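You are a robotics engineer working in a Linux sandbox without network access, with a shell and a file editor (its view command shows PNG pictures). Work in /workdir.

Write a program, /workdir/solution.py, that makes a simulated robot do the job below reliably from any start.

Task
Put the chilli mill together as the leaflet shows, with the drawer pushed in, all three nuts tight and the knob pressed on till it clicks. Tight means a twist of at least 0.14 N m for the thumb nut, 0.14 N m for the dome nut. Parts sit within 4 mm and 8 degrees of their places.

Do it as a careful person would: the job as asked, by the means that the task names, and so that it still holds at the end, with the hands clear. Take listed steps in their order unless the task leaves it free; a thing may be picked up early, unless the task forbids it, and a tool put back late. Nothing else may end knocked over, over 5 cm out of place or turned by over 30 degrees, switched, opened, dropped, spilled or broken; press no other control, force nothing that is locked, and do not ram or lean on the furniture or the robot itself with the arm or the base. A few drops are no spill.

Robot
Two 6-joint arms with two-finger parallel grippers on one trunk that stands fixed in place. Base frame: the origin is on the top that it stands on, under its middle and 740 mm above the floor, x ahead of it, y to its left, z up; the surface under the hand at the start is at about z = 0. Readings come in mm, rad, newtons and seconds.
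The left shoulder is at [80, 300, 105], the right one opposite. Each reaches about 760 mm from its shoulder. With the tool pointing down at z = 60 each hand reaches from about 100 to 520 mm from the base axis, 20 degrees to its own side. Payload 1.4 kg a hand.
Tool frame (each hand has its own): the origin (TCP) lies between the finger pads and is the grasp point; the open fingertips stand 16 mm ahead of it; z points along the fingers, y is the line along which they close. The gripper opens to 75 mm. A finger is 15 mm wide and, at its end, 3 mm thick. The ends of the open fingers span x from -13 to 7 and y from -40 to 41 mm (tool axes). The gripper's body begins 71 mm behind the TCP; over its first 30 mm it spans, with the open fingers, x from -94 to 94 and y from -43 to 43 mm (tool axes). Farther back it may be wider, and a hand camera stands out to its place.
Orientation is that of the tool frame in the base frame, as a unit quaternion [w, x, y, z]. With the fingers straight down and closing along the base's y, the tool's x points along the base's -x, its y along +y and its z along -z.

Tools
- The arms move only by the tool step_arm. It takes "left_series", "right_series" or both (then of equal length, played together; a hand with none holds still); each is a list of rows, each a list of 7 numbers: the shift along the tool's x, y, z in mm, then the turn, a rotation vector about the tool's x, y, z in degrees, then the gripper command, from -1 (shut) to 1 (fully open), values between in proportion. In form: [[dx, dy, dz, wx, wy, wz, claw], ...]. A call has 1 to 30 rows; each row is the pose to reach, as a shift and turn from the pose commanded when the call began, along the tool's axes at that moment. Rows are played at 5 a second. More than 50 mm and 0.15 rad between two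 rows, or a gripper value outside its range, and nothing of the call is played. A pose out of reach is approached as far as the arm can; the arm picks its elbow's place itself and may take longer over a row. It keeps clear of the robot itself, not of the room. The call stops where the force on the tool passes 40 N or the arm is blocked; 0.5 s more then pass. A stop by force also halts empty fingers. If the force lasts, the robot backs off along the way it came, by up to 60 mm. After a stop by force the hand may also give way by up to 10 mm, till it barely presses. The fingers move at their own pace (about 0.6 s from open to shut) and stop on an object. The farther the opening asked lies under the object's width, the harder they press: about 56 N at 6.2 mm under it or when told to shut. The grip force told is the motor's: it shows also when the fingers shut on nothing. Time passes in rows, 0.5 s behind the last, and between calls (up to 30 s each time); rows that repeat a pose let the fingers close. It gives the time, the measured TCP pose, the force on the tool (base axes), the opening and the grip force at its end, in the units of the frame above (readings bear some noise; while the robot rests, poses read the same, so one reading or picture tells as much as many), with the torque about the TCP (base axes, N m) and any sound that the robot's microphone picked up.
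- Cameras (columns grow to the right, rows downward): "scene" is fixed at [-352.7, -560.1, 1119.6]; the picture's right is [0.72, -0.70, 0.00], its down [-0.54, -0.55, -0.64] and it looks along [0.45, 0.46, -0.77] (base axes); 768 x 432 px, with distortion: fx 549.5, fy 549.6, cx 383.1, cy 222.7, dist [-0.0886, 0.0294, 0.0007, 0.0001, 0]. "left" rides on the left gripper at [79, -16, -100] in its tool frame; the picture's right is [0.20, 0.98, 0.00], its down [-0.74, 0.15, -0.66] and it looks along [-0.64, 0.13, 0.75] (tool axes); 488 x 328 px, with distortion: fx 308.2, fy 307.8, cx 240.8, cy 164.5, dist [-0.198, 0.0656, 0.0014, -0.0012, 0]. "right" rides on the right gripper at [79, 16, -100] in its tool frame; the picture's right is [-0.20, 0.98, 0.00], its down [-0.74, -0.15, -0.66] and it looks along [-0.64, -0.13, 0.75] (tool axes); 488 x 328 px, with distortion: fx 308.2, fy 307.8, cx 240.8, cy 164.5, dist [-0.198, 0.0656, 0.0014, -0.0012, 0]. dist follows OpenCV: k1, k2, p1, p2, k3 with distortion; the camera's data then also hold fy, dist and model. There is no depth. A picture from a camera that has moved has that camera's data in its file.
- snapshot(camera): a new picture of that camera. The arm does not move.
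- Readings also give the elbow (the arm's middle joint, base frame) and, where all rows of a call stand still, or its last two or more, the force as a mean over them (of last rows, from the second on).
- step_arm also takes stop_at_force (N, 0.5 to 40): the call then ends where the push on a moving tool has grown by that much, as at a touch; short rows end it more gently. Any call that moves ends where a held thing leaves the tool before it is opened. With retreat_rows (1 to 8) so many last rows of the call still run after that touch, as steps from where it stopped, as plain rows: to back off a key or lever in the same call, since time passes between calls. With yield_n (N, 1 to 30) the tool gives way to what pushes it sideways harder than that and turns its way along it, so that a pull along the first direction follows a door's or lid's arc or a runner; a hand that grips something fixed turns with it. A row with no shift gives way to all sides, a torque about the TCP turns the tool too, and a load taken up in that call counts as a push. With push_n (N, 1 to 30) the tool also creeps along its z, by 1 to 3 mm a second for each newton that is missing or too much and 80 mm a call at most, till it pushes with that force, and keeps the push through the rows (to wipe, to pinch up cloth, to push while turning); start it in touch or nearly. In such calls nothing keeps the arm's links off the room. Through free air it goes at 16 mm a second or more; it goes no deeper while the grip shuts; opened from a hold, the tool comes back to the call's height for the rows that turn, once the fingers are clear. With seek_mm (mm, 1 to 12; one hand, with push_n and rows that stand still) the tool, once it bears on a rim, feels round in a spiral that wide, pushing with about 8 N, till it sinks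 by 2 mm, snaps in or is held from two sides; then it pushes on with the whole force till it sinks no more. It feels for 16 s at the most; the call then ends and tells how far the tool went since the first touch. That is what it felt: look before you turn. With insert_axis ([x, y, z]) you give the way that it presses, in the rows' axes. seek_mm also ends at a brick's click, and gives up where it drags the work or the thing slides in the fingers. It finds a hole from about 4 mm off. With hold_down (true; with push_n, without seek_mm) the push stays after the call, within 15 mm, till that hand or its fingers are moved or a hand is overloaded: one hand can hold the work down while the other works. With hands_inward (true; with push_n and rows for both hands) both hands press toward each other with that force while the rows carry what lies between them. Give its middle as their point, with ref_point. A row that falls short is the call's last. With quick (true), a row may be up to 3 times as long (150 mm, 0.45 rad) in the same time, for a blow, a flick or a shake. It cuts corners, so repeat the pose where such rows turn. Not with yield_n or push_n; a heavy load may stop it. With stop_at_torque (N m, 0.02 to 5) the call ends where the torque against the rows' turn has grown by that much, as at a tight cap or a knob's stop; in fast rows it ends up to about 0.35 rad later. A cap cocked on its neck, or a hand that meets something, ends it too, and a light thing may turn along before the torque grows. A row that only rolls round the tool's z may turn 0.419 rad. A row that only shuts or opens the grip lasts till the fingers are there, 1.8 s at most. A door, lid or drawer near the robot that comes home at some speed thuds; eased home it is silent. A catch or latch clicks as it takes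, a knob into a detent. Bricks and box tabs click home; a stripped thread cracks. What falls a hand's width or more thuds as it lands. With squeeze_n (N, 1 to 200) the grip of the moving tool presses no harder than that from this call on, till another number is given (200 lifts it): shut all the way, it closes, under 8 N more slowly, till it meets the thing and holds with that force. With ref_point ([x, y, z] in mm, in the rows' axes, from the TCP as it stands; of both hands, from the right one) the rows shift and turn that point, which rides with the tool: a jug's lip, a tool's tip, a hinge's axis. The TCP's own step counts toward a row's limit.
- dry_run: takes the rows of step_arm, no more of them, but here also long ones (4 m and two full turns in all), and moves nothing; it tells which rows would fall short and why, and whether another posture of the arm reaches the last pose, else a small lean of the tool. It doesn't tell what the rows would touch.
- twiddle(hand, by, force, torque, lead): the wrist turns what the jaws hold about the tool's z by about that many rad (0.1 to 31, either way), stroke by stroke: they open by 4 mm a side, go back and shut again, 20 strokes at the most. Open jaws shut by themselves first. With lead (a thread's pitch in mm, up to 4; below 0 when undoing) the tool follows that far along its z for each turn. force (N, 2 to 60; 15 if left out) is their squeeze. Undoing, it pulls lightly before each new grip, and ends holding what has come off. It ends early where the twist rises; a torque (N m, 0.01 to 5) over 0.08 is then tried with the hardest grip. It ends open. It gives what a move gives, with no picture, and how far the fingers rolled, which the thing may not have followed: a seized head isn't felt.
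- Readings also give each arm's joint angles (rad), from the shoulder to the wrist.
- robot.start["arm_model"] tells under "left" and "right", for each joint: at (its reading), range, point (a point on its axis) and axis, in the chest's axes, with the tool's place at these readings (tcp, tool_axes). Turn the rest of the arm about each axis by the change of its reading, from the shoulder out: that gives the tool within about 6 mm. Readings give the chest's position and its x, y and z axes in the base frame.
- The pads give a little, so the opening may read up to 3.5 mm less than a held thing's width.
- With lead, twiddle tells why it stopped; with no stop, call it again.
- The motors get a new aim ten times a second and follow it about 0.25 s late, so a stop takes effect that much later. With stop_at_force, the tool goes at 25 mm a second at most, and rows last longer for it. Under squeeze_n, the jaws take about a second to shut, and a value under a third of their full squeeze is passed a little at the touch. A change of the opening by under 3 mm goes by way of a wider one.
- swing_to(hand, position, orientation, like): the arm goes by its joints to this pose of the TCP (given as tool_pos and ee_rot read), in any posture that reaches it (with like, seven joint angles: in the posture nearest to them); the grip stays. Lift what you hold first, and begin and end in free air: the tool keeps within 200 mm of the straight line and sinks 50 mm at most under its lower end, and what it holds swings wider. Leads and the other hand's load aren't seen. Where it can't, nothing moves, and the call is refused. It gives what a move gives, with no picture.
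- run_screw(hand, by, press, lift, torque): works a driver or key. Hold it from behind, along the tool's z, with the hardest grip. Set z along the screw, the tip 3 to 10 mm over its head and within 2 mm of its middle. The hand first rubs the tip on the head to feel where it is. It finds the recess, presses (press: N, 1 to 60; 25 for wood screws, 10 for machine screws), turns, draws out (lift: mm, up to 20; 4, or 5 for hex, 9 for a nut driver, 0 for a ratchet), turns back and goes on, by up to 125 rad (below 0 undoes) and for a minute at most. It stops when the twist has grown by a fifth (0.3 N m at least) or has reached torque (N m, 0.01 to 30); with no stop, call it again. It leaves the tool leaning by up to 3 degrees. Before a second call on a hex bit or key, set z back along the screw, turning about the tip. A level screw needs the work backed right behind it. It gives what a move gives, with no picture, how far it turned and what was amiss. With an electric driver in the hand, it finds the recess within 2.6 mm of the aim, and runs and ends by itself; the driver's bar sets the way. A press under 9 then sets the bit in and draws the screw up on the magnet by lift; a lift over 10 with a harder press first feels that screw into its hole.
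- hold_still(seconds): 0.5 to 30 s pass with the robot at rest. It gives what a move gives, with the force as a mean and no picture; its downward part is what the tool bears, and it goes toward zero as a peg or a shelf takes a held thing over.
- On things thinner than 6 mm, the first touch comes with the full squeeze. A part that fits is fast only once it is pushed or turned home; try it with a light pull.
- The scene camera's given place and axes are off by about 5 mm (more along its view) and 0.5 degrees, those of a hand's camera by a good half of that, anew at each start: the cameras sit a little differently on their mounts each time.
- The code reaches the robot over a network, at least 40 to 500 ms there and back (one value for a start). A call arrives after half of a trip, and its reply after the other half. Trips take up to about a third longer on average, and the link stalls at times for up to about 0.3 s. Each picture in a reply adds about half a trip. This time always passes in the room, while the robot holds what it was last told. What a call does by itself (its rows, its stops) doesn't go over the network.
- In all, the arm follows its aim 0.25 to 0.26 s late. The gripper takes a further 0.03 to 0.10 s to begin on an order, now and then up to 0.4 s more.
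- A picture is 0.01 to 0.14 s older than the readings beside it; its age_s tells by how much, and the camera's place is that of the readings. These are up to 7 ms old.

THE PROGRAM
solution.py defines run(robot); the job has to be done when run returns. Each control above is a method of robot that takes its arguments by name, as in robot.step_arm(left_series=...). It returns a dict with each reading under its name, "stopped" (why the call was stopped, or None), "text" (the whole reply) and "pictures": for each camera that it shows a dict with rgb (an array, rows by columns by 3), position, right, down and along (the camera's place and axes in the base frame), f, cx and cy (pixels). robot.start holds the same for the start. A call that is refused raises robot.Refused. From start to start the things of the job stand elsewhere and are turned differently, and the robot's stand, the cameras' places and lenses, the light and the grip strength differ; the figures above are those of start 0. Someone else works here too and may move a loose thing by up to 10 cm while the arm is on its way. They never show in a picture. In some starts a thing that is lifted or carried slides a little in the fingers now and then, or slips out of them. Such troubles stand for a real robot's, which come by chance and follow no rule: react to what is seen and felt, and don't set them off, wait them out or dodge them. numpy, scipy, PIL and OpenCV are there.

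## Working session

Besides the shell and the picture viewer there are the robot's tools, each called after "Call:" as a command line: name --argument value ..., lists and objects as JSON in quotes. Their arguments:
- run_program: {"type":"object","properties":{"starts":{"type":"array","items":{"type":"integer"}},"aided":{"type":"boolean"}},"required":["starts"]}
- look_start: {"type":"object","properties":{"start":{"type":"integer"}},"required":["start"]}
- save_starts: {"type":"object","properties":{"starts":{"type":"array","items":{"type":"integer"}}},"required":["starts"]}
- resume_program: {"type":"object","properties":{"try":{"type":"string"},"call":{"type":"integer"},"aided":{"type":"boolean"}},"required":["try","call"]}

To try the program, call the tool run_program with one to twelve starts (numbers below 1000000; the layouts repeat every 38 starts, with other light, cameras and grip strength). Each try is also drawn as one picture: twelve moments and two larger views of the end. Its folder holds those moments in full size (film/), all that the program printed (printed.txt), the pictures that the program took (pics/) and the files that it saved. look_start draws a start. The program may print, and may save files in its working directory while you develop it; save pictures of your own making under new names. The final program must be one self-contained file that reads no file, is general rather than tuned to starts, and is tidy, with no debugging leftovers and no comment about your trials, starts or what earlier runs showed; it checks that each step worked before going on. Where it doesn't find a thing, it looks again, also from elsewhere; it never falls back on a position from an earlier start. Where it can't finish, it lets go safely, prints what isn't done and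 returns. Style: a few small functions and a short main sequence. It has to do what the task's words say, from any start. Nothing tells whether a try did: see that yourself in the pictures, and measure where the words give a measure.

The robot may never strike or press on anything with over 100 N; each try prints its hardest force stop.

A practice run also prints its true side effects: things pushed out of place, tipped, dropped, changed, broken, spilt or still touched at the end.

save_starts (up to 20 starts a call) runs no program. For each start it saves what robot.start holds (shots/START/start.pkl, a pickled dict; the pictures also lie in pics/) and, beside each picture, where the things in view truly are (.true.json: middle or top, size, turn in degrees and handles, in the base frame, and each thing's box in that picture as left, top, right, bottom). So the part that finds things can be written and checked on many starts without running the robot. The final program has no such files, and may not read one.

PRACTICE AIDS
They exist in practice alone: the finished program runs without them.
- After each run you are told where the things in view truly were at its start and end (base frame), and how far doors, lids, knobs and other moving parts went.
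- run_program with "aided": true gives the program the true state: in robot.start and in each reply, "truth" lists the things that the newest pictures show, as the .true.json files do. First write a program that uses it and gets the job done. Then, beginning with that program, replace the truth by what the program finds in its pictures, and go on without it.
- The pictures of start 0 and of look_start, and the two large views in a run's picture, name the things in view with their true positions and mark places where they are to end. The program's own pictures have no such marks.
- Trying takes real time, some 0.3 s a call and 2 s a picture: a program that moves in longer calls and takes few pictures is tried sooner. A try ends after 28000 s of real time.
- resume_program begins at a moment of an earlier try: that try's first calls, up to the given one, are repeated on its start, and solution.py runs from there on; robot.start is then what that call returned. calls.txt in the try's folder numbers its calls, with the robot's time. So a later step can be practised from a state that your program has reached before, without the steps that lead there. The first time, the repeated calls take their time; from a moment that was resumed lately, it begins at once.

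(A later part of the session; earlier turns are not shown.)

```bash
cd /workdir/dev; wc -l src/*.py; cat src/10_geometry.py src/20_shapes.py
```

```text
    71 src/10_geometry.py
   201 src/20_shapes.py
   183 src/30_vision.py
   390 src/40_arm.py
   248 src/50_plan.py
    92 src/60_find.py
   284 src/65_search.py
   201 src/70_handle.py
   360 src/80_fit.py
    58 src/90_main.py
  2088 total
"""Puts the chilli mill together as its leaflet shows.

Lengths are in mm and poses are 4 x 4 matrices. A twist is a shift followed by a rotation vector
in degrees, like a row of step_arm. Things are located by fitting their edges to the pictures.
"""
import re
from contextlib import suppress
from dataclasses import dataclass, field
from functools import cache, cached_property
from itertools import product

import cv2
import numpy as np
from numpy.linalg import inv, norm
from scipy.ndimage import maximum_filter, minimum_filter
from scipy.spatial.transform import Rotation


class Trouble(Exception):
    """A step did not work."""


# ---------------------------------------------------------------- geometry

def unit(v):
    return v / np.maximum(norm(v, axis=-1, keepdims=True), 1e-9)


def frame(axes, origin):
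    pose = np.zeros(np.shape(axes)[:-2] + (4, 4))
    pose[..., :3, :3], pose[..., :3, 3], pose[..., 3, 3] = axes, origin, 1
    return pose


def twist(x):
    x = np.asarray(x, float)
    axes = Rotation.from_rotvec(x.reshape(-1, 6)[:, 3:], degrees=True).as_matrix()
    return frame(axes.reshape(x.shape[:-1] + (3, 3)), x[..., :3])


def untwist(pose):
    turn = Rotation.from_matrix(pose[..., :3, :3].reshape(-1, 3, 3)).as_rotvec(degrees=True)
    return np.concatenate([pose[..., :3, 3], turn.reshape(pose.shape[:-2] + (3,))], -1)


def move(x=0, y=0, z=0, roll=0, pitch=0, yaw=0):
    """The pose of a twist; arrays give an array of poses."""
    return twist(np.stack(np.broadcast_arrays(x, y, z, roll, pitch, yaw), -1))


def apply(pose, points):
    return points @ np.swapaxes(pose[..., :3, :3], -1, -2) + pose[..., None, :3, 3]


def spread(*sigmas):
    return np.diag(np.square(sigmas, dtype=float))


def lean(pose):
    """Degrees between a pose's z and the vertical."""
    return np.degrees(np.arccos(np.clip(pose[..., 2, 2], -1, 1)))


def heading(pose):
    return np.degrees(np.arctan2(pose[..., 1, 0] - pose[..., 0, 1], pose[..., 0, 0] + pose[..., 1, 1]))


def wrap(angle, period=360):
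    return (angle + period / 2) % period - period / 2


# ---------------------------------------------------------------- shapes

def lathe(*profile, at=(0, 0, 0), sides=32):
    """A solid of revolution from (radius, height) pairs; six sides give a hexagon by its flats."""
    angle = np.arange(sides) * 2 * np.pi / sides
    grow = 1 / np.cos(np.pi / sides) ** (1 if sides == 6 else 0.6)
    ring = grow * np.c_[np.cos(angle), np.sin(angle), 0 * angle]
    return np.array([r * ring + (0, 0, z) for r, z in profile]) + at


def tube(inner, outer, z0, z1, **options):
    return lathe((inner, z0), (outer, z0), (outer, z1), (inner, z1), (inner, z0), **options)


def loft(*rectangles):
    """A solid through rectangles given as (x0, x1, y0, y1, z)."""
    return np.array([[(x0, y0, z), (x1, y0, z), (x1, y1, z), (x0, y1, z)]
                     for x0, x1, y0, y1, z in rectangles], float)


def box(x0, x1, y0, y1, z0, z1):
    middle = ((x0 + x1) / 2,) * 2 + ((y0 + y1) / 2,) * 2
    return loft((*middle, z0), (x0, x1, y0, y1, z0), (x0, x1, y0, y1, z1), (*middle, z1))


def mouth(radius, z, **options):
    """The rim of a hole in a flat top."""
    return lathe((radius + 1, z + 0.02), (radius, z + 0.02), (radius, z - 0.5), **options)


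def along_x(solid):
    return solid[..., [2, 0, 1]]


def hidden(points, faces):
    """Which points lie behind one of the faces, seen from the origin."""
    normal = np.cross(faces[:, 2] - faces[:, 0], faces[:, 3] - faces[:, 1])
    depth = (normal * faces[:, 0]).sum(1)
    front = depth < -1e-6
    faces, normal, depth = faces[front], normal[front], depth[front]
    ray = unit(points)
    behind = (points - 0.7 * ray) @ normal.T < depth
    for k in range(4):
        behind &= ray @ np.cross(faces[:, k], faces[:, k - 1]).T >= -1e-9
    return behind.any(1)


class Shape:
    """Solids as faces that hide, edge pieces that show and rounded blocks to keep clear of."""

    def __init__(self, *solids, step=1.5):
        faces, edges = [], []
        for rings in solids:
            onward = np.roll(rings, -1, 1)
            quads = np.stack([rings[:-1], onward[:-1], onward[1:], rings[1:]], 2)
            normal = unit(np.cross(quads[:, :, 2] - quads[:, :, 0], quads[:, :, 3] - quads[:, :, 1]))
            faces.append(quads.reshape(-1, 4, 3))
            edges.append(np.stack([rings[:-1], rings[1:], normal, np.roll(normal, 1, 1)], 2).reshape(-1, 4, 3))
            n = len(normal) - (not np.allclose(rings[0], rings[-1]))
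            edges.append(np.stack([rings[1:], onward[1:], normal, np.roll(normal, -1, 0)], 2)[:n].reshape(-1, 4, 3))
        self.faces = np.concatenate(faces)
        start, end, left, right = np.concatenate(edges).transpose(1, 0, 2)
        bend = (left * right).sum(1)
        count = np.ceil(norm(end - start, axis=1) / step - 1e-3).astype(int) * (bend < 0.9999)
        edge = np.repeat(np.arange(len(count)), count)
        self.pieces = (end - start)[edge] / count[edge, None]
        rank = np.arange(len(edge)) - (np.cumsum(count) - count)[edge]
        self.points = start[edge] + (rank[:, None] + 0.5) * self.pieces
        self.normals, self.sharp = np.stack([left[edge], right[edge]]), bend[edge] < 0.8
        low, high = (np.array([end(s, axis=(0, 1)) for s in solids]) for end in (np.min, np.max))
        round_ = np.array([s.shape[1] > 4 and np.ptp(s[0, :, 2]) == np.ptp(s[1, :, 2]) == 0 for s in solids])
        self.blocks = (low + high) / 2, (high - low) / 2, round_ * (high - low)[:, 1] / 2
        self.middle = (low.min(0) + high.max(0)) / 2
        self.radius = norm(self.points - self.middle, axis=1).max()

    def outline(self, eye):
        """Indices of the edge pieces that show from eye."""
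        facing = (self.normals * unit(eye - self.points)).sum(2)
        rim = (facing[0] > 0) != (facing[1] > 0)
        index = np.flatnonzero(rim | self.sharp & (facing > 0.05).all(0))
        return index[~hidden(self.points[index] - eye, self.faces - eye)]

    def distance(self, points):
        """Signed distance of points from the blocks."""
        nearest = np.inf
        for middle, half, corner in zip(*self.blocks):
            x, y, z = (abs(points[..., k] - middle[k]) - half[k] for k in range(3))
            flat = corner_distance(x + corner, y + corner) - corner
            nearest = np.minimum(nearest, corner_distance(flat, z))
        return nearest


def corner_distance(a, b):
    return np.sqrt(np.maximum(a, 0) ** 2 + np.maximum(b, 0) ** 2) + np.minimum(np.maximum(a, b), 0)


def case_shape():
    plate = loft((-54, 54, -79, 79, 72.15), (-55.4, 55.4, -80.9, 80.9, 72.15), (-55.4, 55.4, -80.9, 80.9, 79.8),
                 (-18.9, 18.9, -18.9, 18.9, 79.8), (-18.9, 18.9, -18.9, 18.9, 72.15), (0, 0, 0, 0, 72.15))
    body = along_x(loft((-29.5, 29.5, 21.3, 60.6, 35), (-29.5, 29.5, 21.3, 60.6, -54.8),
                        (-79.5, 79.5, 21.29, 72.14, -54.8), (-79.5, 79.5, 21.29, 72.14, 54.8), (0, 0, 50, 50, 54.8)))
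    plinth = loft(*[(d - 76.1, 65.2 - d, d - 91, 91 - d, z) for d, z in
                    [(9, 0), (3, 0), (0.9, 0.9), (0, 3), (0, 4.5), (0.9, 6.3), (3, 7), (20, 7)]])
    studs = [lathe((3.9, 79.81), (2.7, 79.81), (2.7, 96.7), (1.9, 98), (0, 98), at=(0, y, 0), sides=16) for y in (66, -66)]
    return Shape(plate, body, box(-73.2, 54.8, -79.5, 79.5, 7, 21.3), plinth, *studs, mouth(14.8, 72.15), step=3)


def drawer_solids():
    tray = loft((0, 0, 0, 0, 0), (-25.2, 65, -27.9, 27.9, 0), (-25.2, 65, -27.9, 27.9, 35.4),
                (-25.19, 61.5, -24.3, 24.3, 35.4), (-25.19, 61.5, -24.3, 24.3, 3.8), (0, 0, 0, 0, 3.8))
    pull = along_x(lathe((0, -54), (7, -54), (8.9, -51.9), (8.9, -42.9), (4.8, -42.9), (4.8, -32.4), sides=20))
    return tray, box(-32.4, -25.2, -32.7, 32.7, 0, 41.4), pull + (0, 0, 22.9)


def finger_shape(side):
    return Shape(loft(*[(x0, x1, *sorted((side * y0, side * y1)), z) for x0, x1, y0, y1, z in [
        (0, 0, 9, 9, -62), (-71.9, 6.6, 3.7, 27.7, -62), (-28.7, 6.7, 0.57, 7.2, -13),
        (-5.2, 6.5, -0.3, 2.6, 13.6), (0, 0, 1, 1, 13.6)]]))


CASE = case_shape()
BOARD = Shape(loft(*[(-159.4, 159.4, -379.5, 379.5, z) for z in (1, 8.6)], (0, 0, 0, 0, 8.6)), step=8)
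BOARD_TOP, CASE_TOP = 10, 79.8
BOARD_UNDER_CASE = move(19.5, 0, -BOARD_TOP)
FINGERS = {side: finger_shape(side) for side in (1, -1)}
PALM = Shape(box(-94, 12, -50, 50, -82, -58), step=50)
HAND = Shape(box(-94, 12, -65, 65, -105, -58), box(-72, 7, -50, 50, -58, -13), box(-29, 7, -42, 42, -13, 14),
             box(-90, 0, -45, 45, -260, -105), box(0, 108, -40, 40, -135, -82), step=50)
LINK = Shape(box(-40, 300, -45, 45, -45, 45), step=50)
WRIST = Shape(box(35, 110, -35, 35, 0, 110), step=50)
ARM_FOOT = Shape(box(-38, 38, -102, 102, 0, 22), box(-45, 45, -45, 45, 0, 75), lathe((0, 0), (50, 0), (50, 140), (0, 140)), step=50)
MAST_FOOT = Shape(lathe((0, 0), (52, 0), (52, 35), (0, 35)), lathe((0, 35), (36, 35), (36, 120), (0, 120)), step=50)
MAST = Shape(lathe((0, 0), (34, 0), (34, 600), (0, 600)), step=50)
DRAWER_LANE = Shape(box(-200, -50, -48, 48, 12, 60), step=50)
UNSEEN = Shape(box(-160, 160, -380, 380, 0, 140), step=50)
CLUTTER = Shape(lathe((0, 0), (22, 0), (22, 34), (0, 34), sides=8), step=50)
LEAFLET_ROOM = Shape(box(0, 120, -310, 310, 0, 290), step=50)
DISH = Shape(loft((-61, 61, -98.5, 98.5, 0), (-62.5, 62.5, -100, 100, 12), (-58, 58, -95.5, 95.5, 12.1),
                  (-56, 56, -93.5, 93.5, 3), (0, 0, 0, 0, 3)), step=6)
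DISH_FOOD = Shape(box(-44, 44, -84, 84, 0, 34), step=50)
LEAFLET_BY_BOARD, DISH_BY_BOARD = move(186, pitch=22), move(-65, -510)


STEEL, IRON, BRASS, RED = (0.02, -0.02, -0.45), (0, 0.05, -1.35), (0.23, -0.98, -0.45), (0.98, -0.04, -1.45)
OAK, WALNUT = (0.27, -0.39, -0.85), (0.3, -0.24, -0.88)


@dataclass(frozen=True, eq=False)
class Kind:
    """A kind of part. Its frame is upright as fitted, with z through the place where it is gripped."""
    name: str
    shape: Shape
    tint: tuple             # as View.tints gives it
    symmetry: int           # yaws that look alike
    width: float            # between the fingers
    heights: tuple          # of the finger pads
    tipping: float          # the lean from which it still falls back upright
    grip_step: int = 10     # degrees between the directions it can be gripped from
    reversible: bool = False


DRAWER = Kind('drawer', Shape(*drawer_solids(), step=2.5), OAK, 1, 56, (22, 28), 50, 180)
PULL = Kind('drawer pull', Shape(*(s + (66, 0, 0) for s in drawer_solids())), BRASS, 1, 0, (21,), 0)
SPINDLE = Kind('spindle', Shape(
    lathe((0, 0), (13.7, 0), (13.7, 6.8), (6.2, 22.4), (0, 22.4)), lathe((5.9, 22.4), (5.9, 99.1), (5.3, 99.6), (0, 99.6)),
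    lathe((3.9, 99.6), (3.9, 109.4), (0, 109.4), sides=6),
    lathe((2.9, 109.4), (2.9, 120.4), (2, 121.9), (0, 121.9), sides=16)), STEEL, 6, 12, (54, 64), 10)
RING = Kind('burr ring', Shape(box(-17.8, 17.8, -17.8, 17.8, 0, 17.3), mouth(14.7, 17.3), mouth(14.7, 0) * (1, -1, -1)),
            STEEL, 4, 36, (14, 16), 55, 90, reversible=True)
HOPPER = Kind('hopper', Shape(
    lathe((0, 0), (29.3, 0), (29.3, 58.1), (26.8, 58.1), (25.6, 25), (0, 25)), box(-8.8, 8.8, -61, 61, 0, 4.69),
    *[tube(3.4, 11, 0, 4.7, at=(0, y, 0), sides=20) for y in (66, -66)], step=2), RED, 2, 58.5, (42, 48), 40)
NUT = Kind('thumb nut', Shape(lathe((3.2, 0), (8.2, 0), (8.2, 5.1)), tube(3.2, 12.35, 5.1, 15)), BRASS, 36, 24.7, (10, 12, 6), 38)
LID = Kind('lid', Shape(tube(6.5, 25, 0, 5.5), tube(6.5, 29.6, 5.5, 8.1), tube(6.5, 11.85, 8.1, 20.9)), IRON, 36, 23.7, (17, 19), 70)
SPACER = Kind('spacer ring', Shape(tube(7.3, 16.8, 0, 11)), BRASS, 36, 33.6, (7.5, 9), 65, reversible=True)
CRANK = Kind('crank', Shape(
    lathe((0, 0), (10.8, 0), (10.8, 11.7), (0, 11.7)), mouth(4.25, 11.7, sides=6), box(-6.75, 6.75, -85.7, -5, 0.3, 5.4),
    lathe((4.9, 5.41), (3.9, 5.41), (3.9, 25.1), (2.9, 25.9), (0, 25.9), at=(0, -78.1, 0), sides=16)), STEEL, 1, 21.6, (8, 9.5), 45)
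DOME = Kind('dome nut', Shape(lathe((3.2, 4), (3.2, 0), (12.4, 0), (12.4, 13.3), (9.9, 17.1), (4.95, 20), (0, 20.2))), STEEL, 36, 24.8, (8, 10), 50)
KNOB = Kind('knob', Shape(lathe((4.2, 4), (4.2, 0), (9.8, 0), (11.5, 11.4), (14.1, 21.5), (13.9, 28.7), (10.5, 34.1), (0, 35.1))),
            WALNUT, 36, 28, (23, 26), 20)
CRANK_PIN = Kind('crank pin', Shape(lathe((0, 5), (3.9, 5), (3.9, 26), (0, 26))), STEEL, 36, 7.8, (17, 19), 0)
PARTS = (DRAWER, SPINDLE, RING, HOPPER, NUT, NUT, LID, SPACER, CRANK, DOME, KNOB)


@dataclass(eq=False)
class Thing:
    shape: Shape
    pose: np.ndarray
    kind: Kind = None
    failed: list = field(default_factory=list)      # (carry, penalty, degrees it extends to) that did not work
    vetted: bool = False                            # its pose agrees with pictures from two sides

    @property
    def middle(self):
        return apply(self.pose, self.shape.middle)[0]

    def distance(self, points):
        return self.shape.distance((points - self.pose[:3, 3]) @ self.pose[:3, :3])
```

```bash
cd /workdir/dev; cat src/30_vision.py
```

```text
# ---------------------------------------------------------------- seeing

class View:
    """A picture and the pose of its camera."""

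    def __init__(self, picture):
        self.rgb = np.asarray(picture['rgb'], np.float32)
        self.smooth = cv2.GaussianBlur(self.rgb, (0, 0), 0.6)
        self.size = np.array(self.rgb.shape[1::-1])
        self.focus = np.array([picture['f'], picture.get('fy', picture['f'])])
        self.centre = np.array([picture['cx'], picture['cy']])
        self.distortion = np.array(picture.get('dist', np.zeros(5)), float)
        axes = np.c_[picture['right'], picture['down'], picture['along']]
        self.pose = frame(Rotation.from_matrix(axes).as_matrix(), picture['position'])
        self.cover, self.near = [], []      # the camera's own hand, and the rest of the robot
        self.white = None

    def project(self, points):
        """Pixels of points in the camera's frame."""
        x, y = (points[..., k] / np.maximum(points[..., 2], 1) for k in (0, 1))
        r = np.minimum(x * x + y * y, 2)
        k1, k2, p1, p2, k3 = self.distortion
        gain = 1 + r * (k1 + r * (k2 + r * k3))
        return self.centre + self.focus * np.stack([x * gain + 2 * p1 * x * y + p2 * (r + 2 * x * x),
                                                    y * gain + 2 * p2 * x * y + p1 * (r + 2 * y * y)], -1)

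    def pixels(self, points):
        return self.project(apply(inv(self.pose), points))

    def inside(self, pixels, margin=3):
        return ((pixels > margin) & (pixels < self.size - 1 - margin)).all(-1)

    def sample(self, image, pixels):
        return cv2.remap(image, np.float32(pixels), None, cv2.INTER_CUBIC, borderMode=cv2.BORDER_REPLICATE)

    @cached_property
    def gradients(self):
        image = 2 * np.sqrt(self.smooth + 15)
        gx, gy = cv2.Sobel(image, -1, 1, 0, scale=1 / 8), cv2.Sobel(image, -1, 0, 1, scale=1 / 8)
        return (gx * gx).sum(2), (gy * gy).sum(2), (gx * gy).sum(2)

    @cached_property
    def grain(self):
        """The direction of the edges as (cos, sin) of twice their normal's angle; zero where there is none."""
        xx, yy, xy = self.gradients
        floor = cv2.GaussianBlur(xx + yy, (0, 0), 2) * 0.3 + 0.25 + 4 * np.median(xx + yy)
        return np.dstack([xx - yy, 2 * xy]) / (xx + yy + floor)[..., None]

    def tints(self, points):
        """Redness, blueness and brightness, against the white of the board, of the pixels that show points."""
        colours = self.sample(self.smooth, self.pixels(points)[None])[0]
        red, green, blue = np.log((colours.clip(0) + 8) / (self.white + 8)).T
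        return np.c_[red - green, blue - green, green]

    def support(self, pixels, normals):
        """How well the picture has edges across these normals, from -1 to 1."""
        grain = self.sample(self.grain, pixels)
        return grain[..., 0] * (normals[:, 0] ** 2 - normals[:, 1] ** 2) + grain[..., 1] * 2 * normals.prod(1)

    def nearest_edges(self, pixels, normals, sigma):
        """Offset along each normal of the likeliest edge, and its strength from 0 to 1."""
        offset = np.arange(-np.ceil(2.5 * sigma) - 1.5, np.ceil(2.5 * sigma) + 1.6, 0.5)
        line = pixels[:, None] + offset[:, None] * normals[:, None]
        sideways = normals[:, None, ::-1] * (1, -1)
        colour = sum(self.sample(self.smooth, line + k * sideways) for k in (-1, 0, 1)) / 3
        grey = colour[:, 1:-1].mean(2).clip(0) + 5
        slope = norm(colour[:, 2:] - colour[:, :-2], axis=2) * grey ** 0.6      # undoes the camera's gamma
        before, peak, after = slope[:, :-2], slope[:, 1:-1], slope[:, 2:]
        place = offset[2:-2] + np.clip((before - after) / np.minimum(before - 2 * peak + after, -1e-6), -1, 1) / 4
        strength = peak / (grey[:, 1:-1] + 5) ** 1.1 * (peak >= before) * (peak > after)
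        best = np.arange(len(pixels)), np.argmax(np.minimum(strength, 3) * np.exp(-0.3 * (place / sigma) ** 2), 1)
        return place[best], np.minimum(strength[best] / 1.5, 1) ** 2

    def unhidden(self, points, things):
        """Which points are in the picture and not behind any of the things."""
        eye = self.pose[:3, 3]
        local = apply(inv(self.pose), points)
        seen = self.inside(self.project(local)) & (local[:, 2] > 20)
        rays = unit(points - eye)
        for thing in things:
            towards = thing.middle - eye
            near = seen & (norm(np.cross(rays, towards), axis=1) < thing.shape.radius)
            if near.any():
                seen[near] = ~hidden(points[near] - eye, apply(thing.pose, thing.shape.faces) - eye)
        return seen

    def edges(self, things, others=()):
        """The edge pieces of things that show, as an array of (middle, extent)."""
        found = []
        for thing in things:
            index = thing.shape.outline((inv(thing.pose) @ self.pose)[:3, 3])
            points = apply(thing.pose, thing.shape.points[index])
            seen = self.unhidden(points, [t for t in (*things, *others, *self.cover, *self.near) if t is not thing])
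            found.append(np.stack([points, thing.shape.pieces[index] @ thing.pose[:3, :3].T], 1)[seen])
        return np.concatenate(found)


@dataclass
class Fit:
    """How far edges had to move about their pivot to meet the picture."""
    twist: np.ndarray
    spread: np.ndarray
    support: float = 0      # mean over the edges
    length: float = 0       # of the edges, in pixels
    weakest: float = 0      # the support of the edges that run in the worst direction
    share: float = 1        # of the thing that shows

    @property
    def evidence(self):
        return (self.support - 0.3) * self.length ** 0.7


def fit_edges(view, edges, pivot, prior, guesses=2, start=None):
    """Move edges by a twist about pivot, with covariance prior, till they lie on those of the picture."""
    if len(edges) < 8:
        return Fit(np.zeros(6), prior)
    camera = inv(view.pose) @ pivot
    ends = apply(inv(pivot), np.stack([edges[:, 0], edges[:, 0] + 0.1 * edges[:, 1]]))

    def place(x):
        pixels, ahead = view.project(apply(camera @ twist(x), ends))
        nudged = view.project(apply(camera @ twist(x + 0.01 * np.eye(6)), ends[0]))
        lengths = 10 * norm(ahead - pixels, axis=1)
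        return pixels, unit(ahead - pixels)[:, ::-1] * (1, -1), lengths, (nudged - pixels).transpose(1, 2, 0) / 0.01

    def refine(x, sigma):
        for sigma in (*np.geomspace(sigma, 0.8, 3 + int(sigma)), 0.6, 0.6):
            pixels, normals, lengths, slopes = place(x)
            offset, strength = view.nearest_edges(pixels, normals, sigma)
            across = np.einsum('nk,nkj->nj', normals, slopes)
            weight = strength * np.minimum(lengths, 8) / 8 / (sigma ** 2 + offset ** 2) * view.inside(pixels)
            information = across.T * weight @ across + inv(prior)
            x = x + np.linalg.solve(information, across.T @ (weight * offset) - np.linalg.solve(prior, x))
        pixels, normals, lengths, _ = place(x)
        support = view.support(pixels[None], normals)[0] * lengths
        by_direction = np.linalg.solve(normals.T * lengths @ normals + np.eye(2), normals.T * support @ normals)
        return Fit(x, inv(information), support.sum() / lengths.sum(), lengths.sum(), np.linalg.eigvals(by_direction).real.min())

    if start is not None:
        return refine(start, 1.5)
    pixels, normals, lengths, slopes = place(np.zeros(6))
    mean = np.average(slopes, 0, lengths)
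    roam = mean @ prior @ mean.T + 0.25 * np.eye(2)
    gain = prior @ mean.T @ inv(roam)
    # What no shift in the picture accounts for; its chief mode is tried both ways if it is large.
    rest = np.linalg.cholesky(prior - gain @ mean @ prior)
    powers, modes = np.linalg.eigh(np.einsum('nki,nkj,n->ij', slopes @ rest, slopes @ rest, lengths / lengths.sum()))
    sigma, fits = np.clip(np.sqrt(powers.sum()), 1.2, 6), []
    for x in np.outer((0, 1.3, -1.3)[:3 if powers[-1] > 20 and guesses > 1 else 1], rest @ modes[:, -1]):
        fits += [refine(x + gain @ s, sigma) for s in best_shifts(view, *place(x)[:3], roam, sigma, guesses)]
    return max(fits, key=lambda f: f.support - 0.004 * f.twist @ np.linalg.solve(prior, f.twist))


def best_shifts(view, pixels, normals, lengths, roam, blur, count):
    """The shifts in the picture, of covariance roam, that bring the most edge pieces onto edges."""
    reach = int(min(3 * np.sqrt(roam.diagonal().max()) + 1, 90))
    pixels = pixels.clip(0, view.size - 1)
    low = np.floor(pixels.min(0)).astype(int)
    column, row = (np.round(pixels).astype(int) - low).T
    pattern = np.zeros((row.max() + 1, column.max() + 1, 2), np.float32)
    np.add.at(pattern, (row, column),
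              np.c_[normals[:, 0] ** 2 - normals[:, 1] ** 2, 2 * normals.prod(1)] * lengths[:, None] / lengths.sum())
    padded = cv2.copyMakeBorder(view.grain, *[reach] * 4, cv2.BORDER_CONSTANT)
    window = padded[low[1]:low[1] + len(pattern) + 2 * reach, low[0]:low[0] + pattern.shape[1] + 2 * reach]
    score = cv2.GaussianBlur(cv2.matchTemplate(window, pattern, cv2.TM_CCORR), (0, 0), blur / 2)
    shifts = np.dstack(np.meshgrid(*[np.arange(-reach, reach + 1)] * 2))
    score = np.float32(score * np.exp(-0.03 * np.einsum('abi,ij,abj->ab', shifts, inv(roam), shifts)))
    peaks = score >= cv2.dilate(score, np.ones((5, 5)))
    return shifts[peaks][np.argsort(-score[peaks])[:count]]


def fit_thing(view, thing, prior, others=(), pivot=None, guesses=2):
    """The pose near thing.pose that fits the picture best, and that fit."""
    pivot = move(*thing.middle) if pivot is None else pivot
    others = [t for t in others if t is not thing]
    fit = fit_edges(view, view.edges([thing], others), pivot, prior, guesses)
    change = pivot @ twist(fit.twist) @ inv(pivot)
    edges = view.edges([Thing(thing.shape, change @ thing.pose)], others)
    edges = np.stack([apply(inv(change), edges[:, 0]), edges[:, 1] @ change[:3, :3]], 1)
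    fit = fit_edges(view, edges, pivot, prior, start=fit.twist)
    return pivot @ twist(fit.twist) @ inv(pivot) @ thing.pose, fit
```

```bash
cd /workdir/dev; cat src/40_arm.py
```

```text
# ---------------------------------------------------------------- arms

PAD = 9                     # the middle of the finger pads lies this far ahead of the TCP
OPEN = 75
AXES = (2, 1, 1, 1, 0, 2)   # of the joints: swivel, shoulder, elbow, wrist pitch, wrist yaw, roll
STIFFNESS = np.array([80, 80, 80, 10, 10, 10])     # of the joints, N m per rad
# How far a joint sags, and how far friction keeps it behind its aim: in rad, without and per unit of leverage.
SAG = np.array([(0, -3.3, -22, -4.5, 0, 0), (0, 7.9, 22.4, 26.3, 0, 0)]) / 1000
DRAG = np.array([(5, 1.2, 5.6, 7.5, 17, 14), (0, 16.2, 12, 50, 0, 0)]) / 1000
# Errors of the readings: joint offsets, sag of the pitch joints, place of the base, and a rest that varies with posture.
ERRORS = spread(*[0.025] * 6, *[0.015] * 3, 11, 11, 3, *[0.004] * 6)

# Rods that the robot keeps apart, as (frame, start, end, radius): foot, shoulder, upper arm, forearm, wrist, hand.
RODS = [(7, (16, 84, 38), (16, -84, 38), 26), (0, (6, 0, 91), (14, 0, 103), 55), (1, (27, 0, -11), (226, 0, 22), 38),
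        (2, (-36, 0, -21), (250, 0, -22), 53), (3, (0, 0, -33), (74, 0, 74), 31), (6, (-44, 0, -168), (-44, 0, -166), 35),
        *((6, (1, 37 * side, 15), (x, 57 * side, -63), 3) for side in (1, -1) for x in (3, -98)),
        (6, (-41, 63, -65), (-41, -63, -65), 1)]
MAST_RODS = np.array([(-6, 0, 6), (10, 0, 69)]), np.array([(2, 0, 13), (-203, 0, 531)]), np.array([61, 20])


def rod_gap(some, others):
    """The least gap between two sets of rods, each given as (starts, extents, radii)."""
    u, v, w = some[1][..., None, :], others[1][..., None, :, :], some[0][..., None, :] - others[0][..., None, :, :]
    uu, uv, vv, uw, vw = (np.einsum('...k,...k', a, b) for a, b in ((u, u), (u, v), (v, v), (u, w), (v, w)))
    s = np.clip((uv * vw - uw * vv) / (uu * vv - uv ** 2 + 1e-6), 0, 1)
    t = np.clip((uv * s + vw) / vv, 0, 1)
    s = np.clip((uv * t - uw) / uu, 0, 1)
    return (norm(w + s[..., None] * u - t[..., None] * v, axis=-1) - some[2][:, None] - others[2]).min((-1, -2))


def spin(axis, angle):
    """Poses turned about one coordinate axis by angles in radians."""
    pose = np.zeros(np.shape(angle) + (4, 4)) + np.eye(4)
    a, b = (axis + 1) % 3, (axis + 2) % 3
    pose[..., a, a] = pose[..., b, b] = np.cos(angle)
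    pose[..., b, a], pose[..., a, b] = np.sin(angle), -np.sin(angle)
    return pose


def hand_balls(side, opening):
    """The hand as rows of (x, y, z, radius, room wanted) in the tool's frame."""
    balls = []
    for z, count in ((13.2, 4), (8, 4), (2, 4), (-5, 5), (-13, 5), (-24, 5), (-38, 5), (-54, 4)):
        radius = np.interp(z, (-62, -13, 13.6), (14, 3.6, 1.5))
        back = np.interp(z, (-62, -13, 13.6), (-74, -33, -7))
        balls += [(x, y * (opening / 2 + radius), z, radius, np.interp(z, (-30, 13), (12, 4)))
                  for x in np.linspace(back + radius, 7 - radius, count) for y in (1, -1)]
    balls += [(x, y * (opening / 2 + 10), z, 9, 11) for x, z in ((-88, -64), (-74, -60)) for y in (1, -1)]
    balls += [(x, y, -86, 20, 14) for x in (-78, -44, -8) for y in (-30, 0, 30)]
    balls += [(-44, 0, z, 38, 15) for z in (-115, -160)]
    y = -16 if side == 'left' else 16
    return np.array(balls + [(85, y, -107, 26, 12), (55, y, -108, 9, 12), (30, y, -116, 9, 12), (5, y, -124, 9, 12)])


def hand_cover(tool, opening):
    """The parts of the hand that show in its camera."""
    return [Thing(shape, tool @ move(y=side * opening / 2)) for side, shape in FINGERS.items()] + [Thing(PALM, tool)]


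class Arm:
    """One arm: its kinematics, the errors of its readings as learnt from pictures, and its moves."""

    def __init__(self, robot, side):
        self.robot, self.side, self.twin = robot, side, None
        model, chest = robot.start['arm_model'][side], np.array(robot.start['chest position'])
        joints = [0, 1, 3, 4, 5, 6]
        points, axes = np.array(model['point'])[joints] + chest, np.array(model['axis'])[joints]
        tool = frame(Rotation.from_matrix(np.transpose(model['tool_axes'])).as_matrix(), model['tcp'] + chest)
        wrist = points[4] + axes[4] * ((points[5] - points[4]) @ axes[4])
        self.base = points[0] * (1, 1, 0)
        self.shoulder = norm((points[1] - self.base)[:2]), points[1, 2]
        self.lengths = norm(np.diff([*points[1:4], wrist], axis=0), axis=1)
        self.offset = (tool[:3, 3] - wrist) @ tool[:3, :3]
        self.links = [move(*self.base), move(self.shoulder[0], 0, self.shoulder[1]), move(self.lengths[0]),
                      move(self.lengths[1]), move(self.lengths[2], pitch=90), move()]
        self.read = self.inverse(tool)
        ranges = np.array(model['range'])[joints]
        middle = (self.read + ranges.mean(1) - np.array(model['at'])[joints]) * (0, 1, 1, 1, 0, 0)
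        self.limits = middle - np.ptp(ranges, axis=1) / 2, middle + np.ptp(ranges, axis=1) / 2
        self.limits[0][2] = 0.25                                # the elbow stays bent

        self.stated_mount = inv(tool) @ View(robot.start['pictures'][side]).pose
        self.mount, self.mount_spread = self.stated_mount, spread(2, 2, 3.5, 0.2, 0.2, 0.2)
        self.error, self.error_spread = np.zeros(18), ERRORS
        self.sighted_at, self.white = self.read, np.full(3, 160)
        self.aim, self.adrift = self.read, True                 # adrift: the commanded pose is not known exactly
        self.trim = np.zeros((2, 6))                            # corrects SAG and DRAG
        self.claw, self.opening = 1.0, robot.start[side + '_width']
        self.refusals = []                                      # (joints, mm that the robot stops short of them)
        self.load, self.grip = None, None                       # the thing held, and its pose in the tool's frame
        self.parked = self.nearest(move(*self.base, yaw=55 * np.sign(self.base[1])) @ move(170, 0, 250, pitch=160))

    def chain(self, joints):
        """The frames of the six joints and of the tool."""
        frames, pose = [], np.eye(4)
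        for k, link in enumerate(self.links):
            pose = pose @ link @ spin(AXES[k], joints[..., k])
            frames.append(pose)
        return frames + [pose @ move(*self.offset)]

    def forward(self, joints):
        return self.chain(joints)[-1]

    def inverse(self, tool):
        """Joint angles for tool poses; the elbow is straight for a pose out of reach."""
        x, y, z = np.moveaxis(apply(tool, -self.offset[None])[..., 0, :] - self.base, -1, 0)
        swivel = np.arctan2(y, x)
        local = spin(2, -swivel) @ tool
        pitch = np.arctan2(-local[..., 2, 2], local[..., 0, 2])
        yaw = np.arcsin(np.clip(-local[..., 1, 2], -1, 1))
        roll = np.arctan2(local[..., 1, 0], local[..., 1, 1])
        upper, fore, hand = self.lengths
        out, down = np.hypot(x, y) - self.shoulder[0] - hand * np.cos(pitch), self.shoulder[1] - z - hand * np.sin(pitch)
        elbow = np.arccos(np.clip((out ** 2 + down ** 2 - upper ** 2 - fore ** 2) / (2 * upper * fore), -1, 1))
        shoulder = np.arctan2(down, out) - np.arctan2(fore * np.sin(elbow), upper + fore * np.cos(elbow))
        return np.stack([swivel, shoulder, elbow, pitch - shoulder - elbow, yaw, roll], -1)

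    def leverage(self, joints):
        """A measure of the weight that each joint bears."""
        reach = self.lengths * np.cos(np.cumsum(joints[..., 1:4], -1)) * (1, 1, 2)
        leverage = np.zeros(joints.shape)
        leverage[..., 1:4] = np.cumsum(reach[..., ::-1], -1)[..., ::-1] / 300
        return leverage

    def bias(self, read, error):
        """True joint angles less their readings."""
        return error[..., :6] + error[..., 12:] + error[..., [6, 6, 7, 8, 6, 6]] * self.leverage(read)

    def tool_at(self, read, error=None):
        """Where the tool truly is at these readings."""
        error = self.error if error is None else error
        tool = self.forward(read + self.bias(read, error))
        tool[..., :3, 3] += error[..., 9:12]
        return tool

    def joints_for(self, tool):
        """The readings at which the tool is truly at these poses."""
        true = self.inverse(move(*-self.error[9:12]) @ tool)
        return true - self.bias(true - self.bias(true, self.error), self.error)

    def nearest(self, tool, point=(0, 0, 0)):
        """Joints for tool poses; where the joint limits ask for it, the tool leans about a point of it."""
        low, high = self.limits[0] + 0.05, self.limits[1] - 0.05
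        joints, wanted = self.joints_for(tool), tool @ move(*point)

        def miss(joints):
            return untwist(inv(wanted) @ self.tool_at(joints) @ move(*point)) * (1, 1, 1, 0.3, 0.3, 0.3)

        for _ in range(12 * np.any((joints < low) | (joints > high))):
            joints = np.clip(joints, low, high)
            error = miss(joints)[..., None]
            slopes = (np.stack([miss(joints + step) for step in 1e-4 * np.eye(6)], -2) - error[..., None, :, 0]) / 1e-4
            slopes *= ~np.where((slopes @ error)[..., 0] > 0, joints <= low, joints >= high)[..., None]
            damping = 30 + 300 * norm(error[..., :3, :], axis=-2, keepdims=True)
            joints = joints - np.linalg.solve(slopes @ np.swapaxes(slopes, -1, -2) + damping * np.eye(6), slopes @ error)[..., 0]
        return np.clip(joints, low, high)

    def slack(self, joints):
        return np.minimum(joints - self.limits[0], self.limits[1] - joints)

    def rods(self, joints):
        frames = self.chain(joints) + [spin(2, 0 * joints[..., 0]) @ move(*self.base)]
        y = -np.sign(self.base[1])
        rods = [*RODS, (6, (87, 16 * y, -110), (82, 27 * y, -112), 12)]
        ends = np.stack([apply(frames[k], np.array([start, end])) for k, start, end, _ in rods], -3)
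        return ends[..., 0, :], ends[..., 1, :] - ends[..., 0, :], np.array([rod[3] for rod in rods])

    def self_gap(self, joints, others):
        """About the room that is left before the robot keeps the arm off itself, the mast or the other arm."""
        rods, other = self.rods(joints), self.twin.rods(others)
        trunk, hand, limb = ([rods[0][..., k, :], rods[1][..., k, :], rods[2][k]] for k in (slice(3), slice(5, None), slice(3, None)))
        return np.minimum(rod_gap(hand, trunk), rod_gap(limb, [np.concatenate(both) for both in zip(other, MAST_RODS)]))

    def refusal_cost(self, joints):
        """What postures cost for being near one that the robot was found to stop short of."""
        return np.max([0 * joints[..., 0], *((15 + 8 * short) * (abs(joints - barred).max(-1) < 0.07) for barred, short in self.refusals)], 0)

    def allows(self, tool):
        """Ask the robot whether it lets the tool come down to a pose, unless its answer is already counted in."""
        above, there = self.nearest(np.array([move(z=120) @ tool, tool]))
        if self.refusal_cost(there):
            return True
        path = np.r_[np.linspace(self.read, above, 5)[1:], np.linspace(above, there, 5)[1:]]
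        rows = untwist(inv(self.forward(self.aim)) @ self.forward(path + self.lead(path, self.ways(path))))
        text = self.robot.dry_run(**{self.side + '_series': np.c_[rows, np.zeros(8)].tolist()})['text']
        refusal = re.search(r'short by ([\d.]+) mm.*no clear posture', text)
        if refusal:
            self.refusals.append((there, float(refusal[1])))
        return not refusal

    @property
    def tool(self):
        return self.tool_at(self.read)

    def balls(self, joints, opening):
        """Middles, radii and room wanted of balls that cover the hand and the arm."""
        frames = self.chain(joints + self.bias(joints, self.error))
        hand = hand_balls(self.side, opening)
        middles = [apply(frames[6], hand[:, :3])]
        middles += [apply(frames[k], np.outer(np.linspace(0.4, 1, 4), (self.lengths[k - 1], 0, 0))) for k in (1, 2)]
        middles += [apply(frames[3], np.array([(74, 0, 40), (74, 0, 75)]))]
        return (np.concatenate(middles, -2) + self.error[9:12],
                np.r_[hand[:, 3], [45] * 8, 37, 37], np.r_[hand[:, 4], [20] * 10])

    def body(self):
        """The arm as things that the other one keeps clear of."""
        frames = self.chain(self.read + self.bias(self.read, self.error))
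        return [Thing(shape, move(*self.error[9:12]) @ frames[k]) for shape, k in ((LINK, 1), (LINK, 2), (WRIST, 3), (HAND, 6))]

    def call(self, control, **arguments):
        """Use one of the robot's controls and take in its readings; a stop cancels the aims of both arms."""
        try:
            reply = getattr(self.robot, control)(**arguments)
        except self.robot.Refused as refusal:
            self.adrift = True
            raise Trouble('a move is refused: %s' % refusal)
        axes = Rotation.from_quat(np.roll(reply[self.side + '_ee_rot'], -1)).as_matrix()
        self.read = self.inverse(frame(axes, reply[self.side + '_tool_pos']))
        self.opening = reply[self.side + '_width']
        if self.load:
            self.load.pose = self.tool @ self.grip
        for arm in (self, self.twin) if reply['stopped'] else ():
            arm.aim, arm.adrift = arm.read, True
        return reply

    def reset_aim(self):
        """Command the pose that the arm has."""
        joints, here = self.read, self.forward(self.read)
        with suppress(Trouble):
            self.call('swing_to', hand=self.side, position=here[:3, 3].tolist(),
                      orientation=np.roll(Rotation.from_matrix(here[:3, :3]).as_quat(), 1).tolist())
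            self.aim, self.adrift = joints, False

    def play(self, rows, **options):
        """One call of step_arm with rows of six joints and the claw; give its reply and the rows that are left."""
        aims = np.r_[[self.aim], rows[:30, :6]]
        tools, played = self.forward(aims), len(aims) - 1
        series = np.c_[untwist(inv(tools[0]) @ tools[1:]), rows[:30, 6]]
        reply = self.call('step_arm', **{self.side + '_series': series.tolist()}, **options)
        self.claw = rows[played - 1, 6]
        if reply['stopped']:
            return reply, rows[:0]
        self.aim = aims[played]
        barred = re.search(r'out of reach.*row (\d+):.*short by ([\d.]+)', reply['text'])
        if barred:
            played, short = int(barred[1]), float(barred[2])
            share = min(short / (norm((tools[played] - tools[played - 1])[:3, 3]) + 1e-6), 1)
            self.aim, self.adrift = aims[played] + share * (aims[played - 1] - aims[played]), True
            if short > 30:
                raise Trouble('a place is out of reach for the %s arm' % self.side)
        return reply, rows[played:]

    def command(self, aims, claws=None, **options):
        """Send joint aims in rows short enough for step_arm, going on past a few that the robot bars."""
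        rows = np.c_[np.clip(aims, self.limits[0] + 0.003, self.limits[1] - 0.003),
                     np.broadcast_to(self.claw if claws is None else claws, len(aims))]
        for _ in range(8):
            if self.adrift:
                self.reset_aim()
            legs = np.linspace(np.r_[[self.aim], rows[:-1, :6]], rows[:, :6], 9, axis=1)
            counts = [int(strides(self.forward(leg)).sum() * (0.39 if 'quick' in options else 1.15)) + 1 for leg in legs]
            reply, rows = self.play(np.concatenate([np.linspace([*leg[0], row[6]], row, count + 1)[1:]
                                                    for leg, row, count in zip(legs, rows, counts)]), **options)
            if not len(rows):
                return reply
        raise Trouble('a way is out of reach for the %s arm' % self.side)

    def lead(self, joints, way):
        """How far the aims must lie beyond joints that move a way, from -1 to 1."""
        leverage = self.leverage(joints)
        return way * (DRAG[0] + DRAG[1] * abs(leverage) + self.trim[1]) - SAG[0] - SAG[1] * leverage + self.trim[0]

    def ways(self, path):
        return np.clip(np.diff(path, axis=0, prepend=self.read[None]) / 0.0015, -1, 1)

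    def ahead(self, path):
        """The aims that take the joints along a path in spite of friction, sag and the wrist's lag."""
        lag = np.diff(path, axis=0, append=path[-1:]) * (0, 0, 0, 0.45, 0.45, 0.45)
        return path + self.lead(path, self.ways(path)) + lag

    def follow(self, path, rest=2, **options):
        aims = self.ahead(np.atleast_2d(path))
        return self.command([*aims, *[aims[-1]] * rest], **options)

    def line(self, goal, speed=100):
        """Joints for rows along a straight line to a tool pose, at about that many mm a second."""
        start = self.tool
        change = untwist(inv(start) @ goal)
        count = int(max(norm(change[:3]), 3 * norm(change[3:])) * 5 / speed) + 1
        return self.nearest(start @ twist(np.outer(np.arange(1, count + 1) / count, change)))

    def through(self, vias):
        """Joints by way of these ones, in steps of under half a row."""
        lengths = strides(self.forward(np.linspace(vias[:-1], vias[1:], 5))).sum(0)
        return np.concatenate([np.linspace(start, end, int(2.4 * length) + 2)[1:]
                               for start, end, length in zip(vias, vias[1:], lengths) if length > 0.05] or [vias[-1:]])

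    def settle(self, path, within=1.0, limit=5):
        """Follow a path, then creep up on its end, learning the trim; tell whether the tool has come to stick."""
        trim = self.trim
        for count in range(6):
            way = self.ways(path)[-1]
            reply = self.follow(path, rest=1)
            path, miss = path[-1:], np.clip(path[-1] - self.read, -0.012, 0.012) * (abs(way) == 1)
            self.trim = np.clip(0.97 * self.trim + 0.35 * np.array([miss, miss * way]), -0.012, 0.012)
            leaning = reply['stopped'] or 'leant on' in reply['text']
            off = np.inf if leaning else norm((self.forward(path[0]) - self.forward(self.read))[:3, 3])
            if off < within:
                return False
            if leaning or count > 1 and off > 10:
                break
        sticking = off > within + 0.7
        if sticking:
            self.trim = trim / 2
        if off > limit:
            raise Trouble('the %s arm does not get to its place' % self.side)
        return sticking

    def strain(self, joints, point, force):
        """How far the aims must lie beyond these joints to exert a force at a point."""
        frames = self.chain(joints)
        torques = [np.cross(point - f[:3, 3], force) @ f[:3, axis] for f, axis in zip(frames, AXES)]
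        return np.array(torques) / 1000 / STIFFNESS

    def skid(self, point):
        """How a point of the hand gives way for each mm that it is pushed up."""
        yielded = self.tool_at(self.read + self.strain(self.read, point, (0, 0, 0.1)))
        shift = apply(yielded @ inv(self.tool), point)[0] - point
        return shift / shift[2]

    def set_opening(self, opening, **options):
        claw = np.clip(2 * opening / OPEN - 1, -1, 1)
        if claw != self.claw or self.adrift or options:
            self.command([self.read + self.lead(self.read, 0)] * 2, claw, **options)

    def holds(self, kind):
        return abs(self.opening + 1 - kind.width) < 5

    def snapshot(self):
        view = View(self.robot.snapshot(camera=self.side)['pictures'][self.side])
        self.read = self.inverse(view.pose @ inv(self.stated_mount))
        self.anchor(view)
        return view

    def anchor(self, view):
        """Place the camera, the fingers and the load where the arm is now believed to be."""
        tool = self.tool
        view.pose = tool @ self.mount
        view.cover = hand_cover(tool, self.opening)
        if self.load:
            self.load.pose = tool @ self.grip

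    def sight_fingers(self, view):
        """Learn from the fingers' edges how the camera sits on the hand."""
        edges = view.edges(view.cover[:2])
        edges = edges[apply(inv(self.tool), edges[:, 0])[:, 2] > -50]
        fit = fit_edges(view, edges, view.pose, self.mount_spread)
        if fit.support > 0.3:
            self.mount, self.mount_spread = self.mount @ inv(twist(fit.twist)), fit.spread + spread(*[0.1] * 3, *[0.02] * 3)
            self.anchor(view)
        return fit

    def sight(self, view, fixed, others):
        """Learn the arm's errors from where fixed things show; doubt what was learnt before if they fit badly."""
        keep = np.exp(-norm(self.read - self.sighted_at) / 0.5)
        fade = np.r_[np.ones(12), [keep] * 6]
        self.error, self.error_spread = self.error * fade, fade[:, None] * self.error_spread * fade
        self.error_spread[12:, 12:] += spread(4, 4, 4, 4, 4, 8) * (1.25 - keep ** 2) / 1e6
        self.sighted_at = self.read
        self.anchor(view)
        error, tool, edges, best = self.error, self.tool, view.edges(fixed, others), Fit(np.zeros(6), None, 0.3)
        slopes = -untwist(inv(tool) @ self.tool_at(self.read, error + 1e-4 * np.eye(18))).T / 1e-4
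        for known, handicap in ((self.error_spread, 0), (self.error_spread + ERRORS / 2, 0.1)):
            prior = slopes @ known @ slopes.T
            fit = fit_edges(view, edges, tool, prior)
            if fit.support - handicap > best.support and fit.length > 250 + 4000 * handicap:
                best, gain = fit, known @ slopes.T @ inv(prior)
                self.error, self.error_spread = error + gain @ fit.twist, known - gain @ (prior - fit.spread) @ gain.T
            if best.support > 0.47 or fit.length < 650:
                break
        self.anchor(view)
        return best


def strides(tools):
    """The steps between tool poses as shares of the longest row that step_arm takes."""
    steps = untwist(inv(tools[:-1]) @ tools[1:])
    return np.maximum(norm(steps[..., :3], axis=-1) / 50, norm(steps[..., 3:], axis=-1) / 8.5)
```

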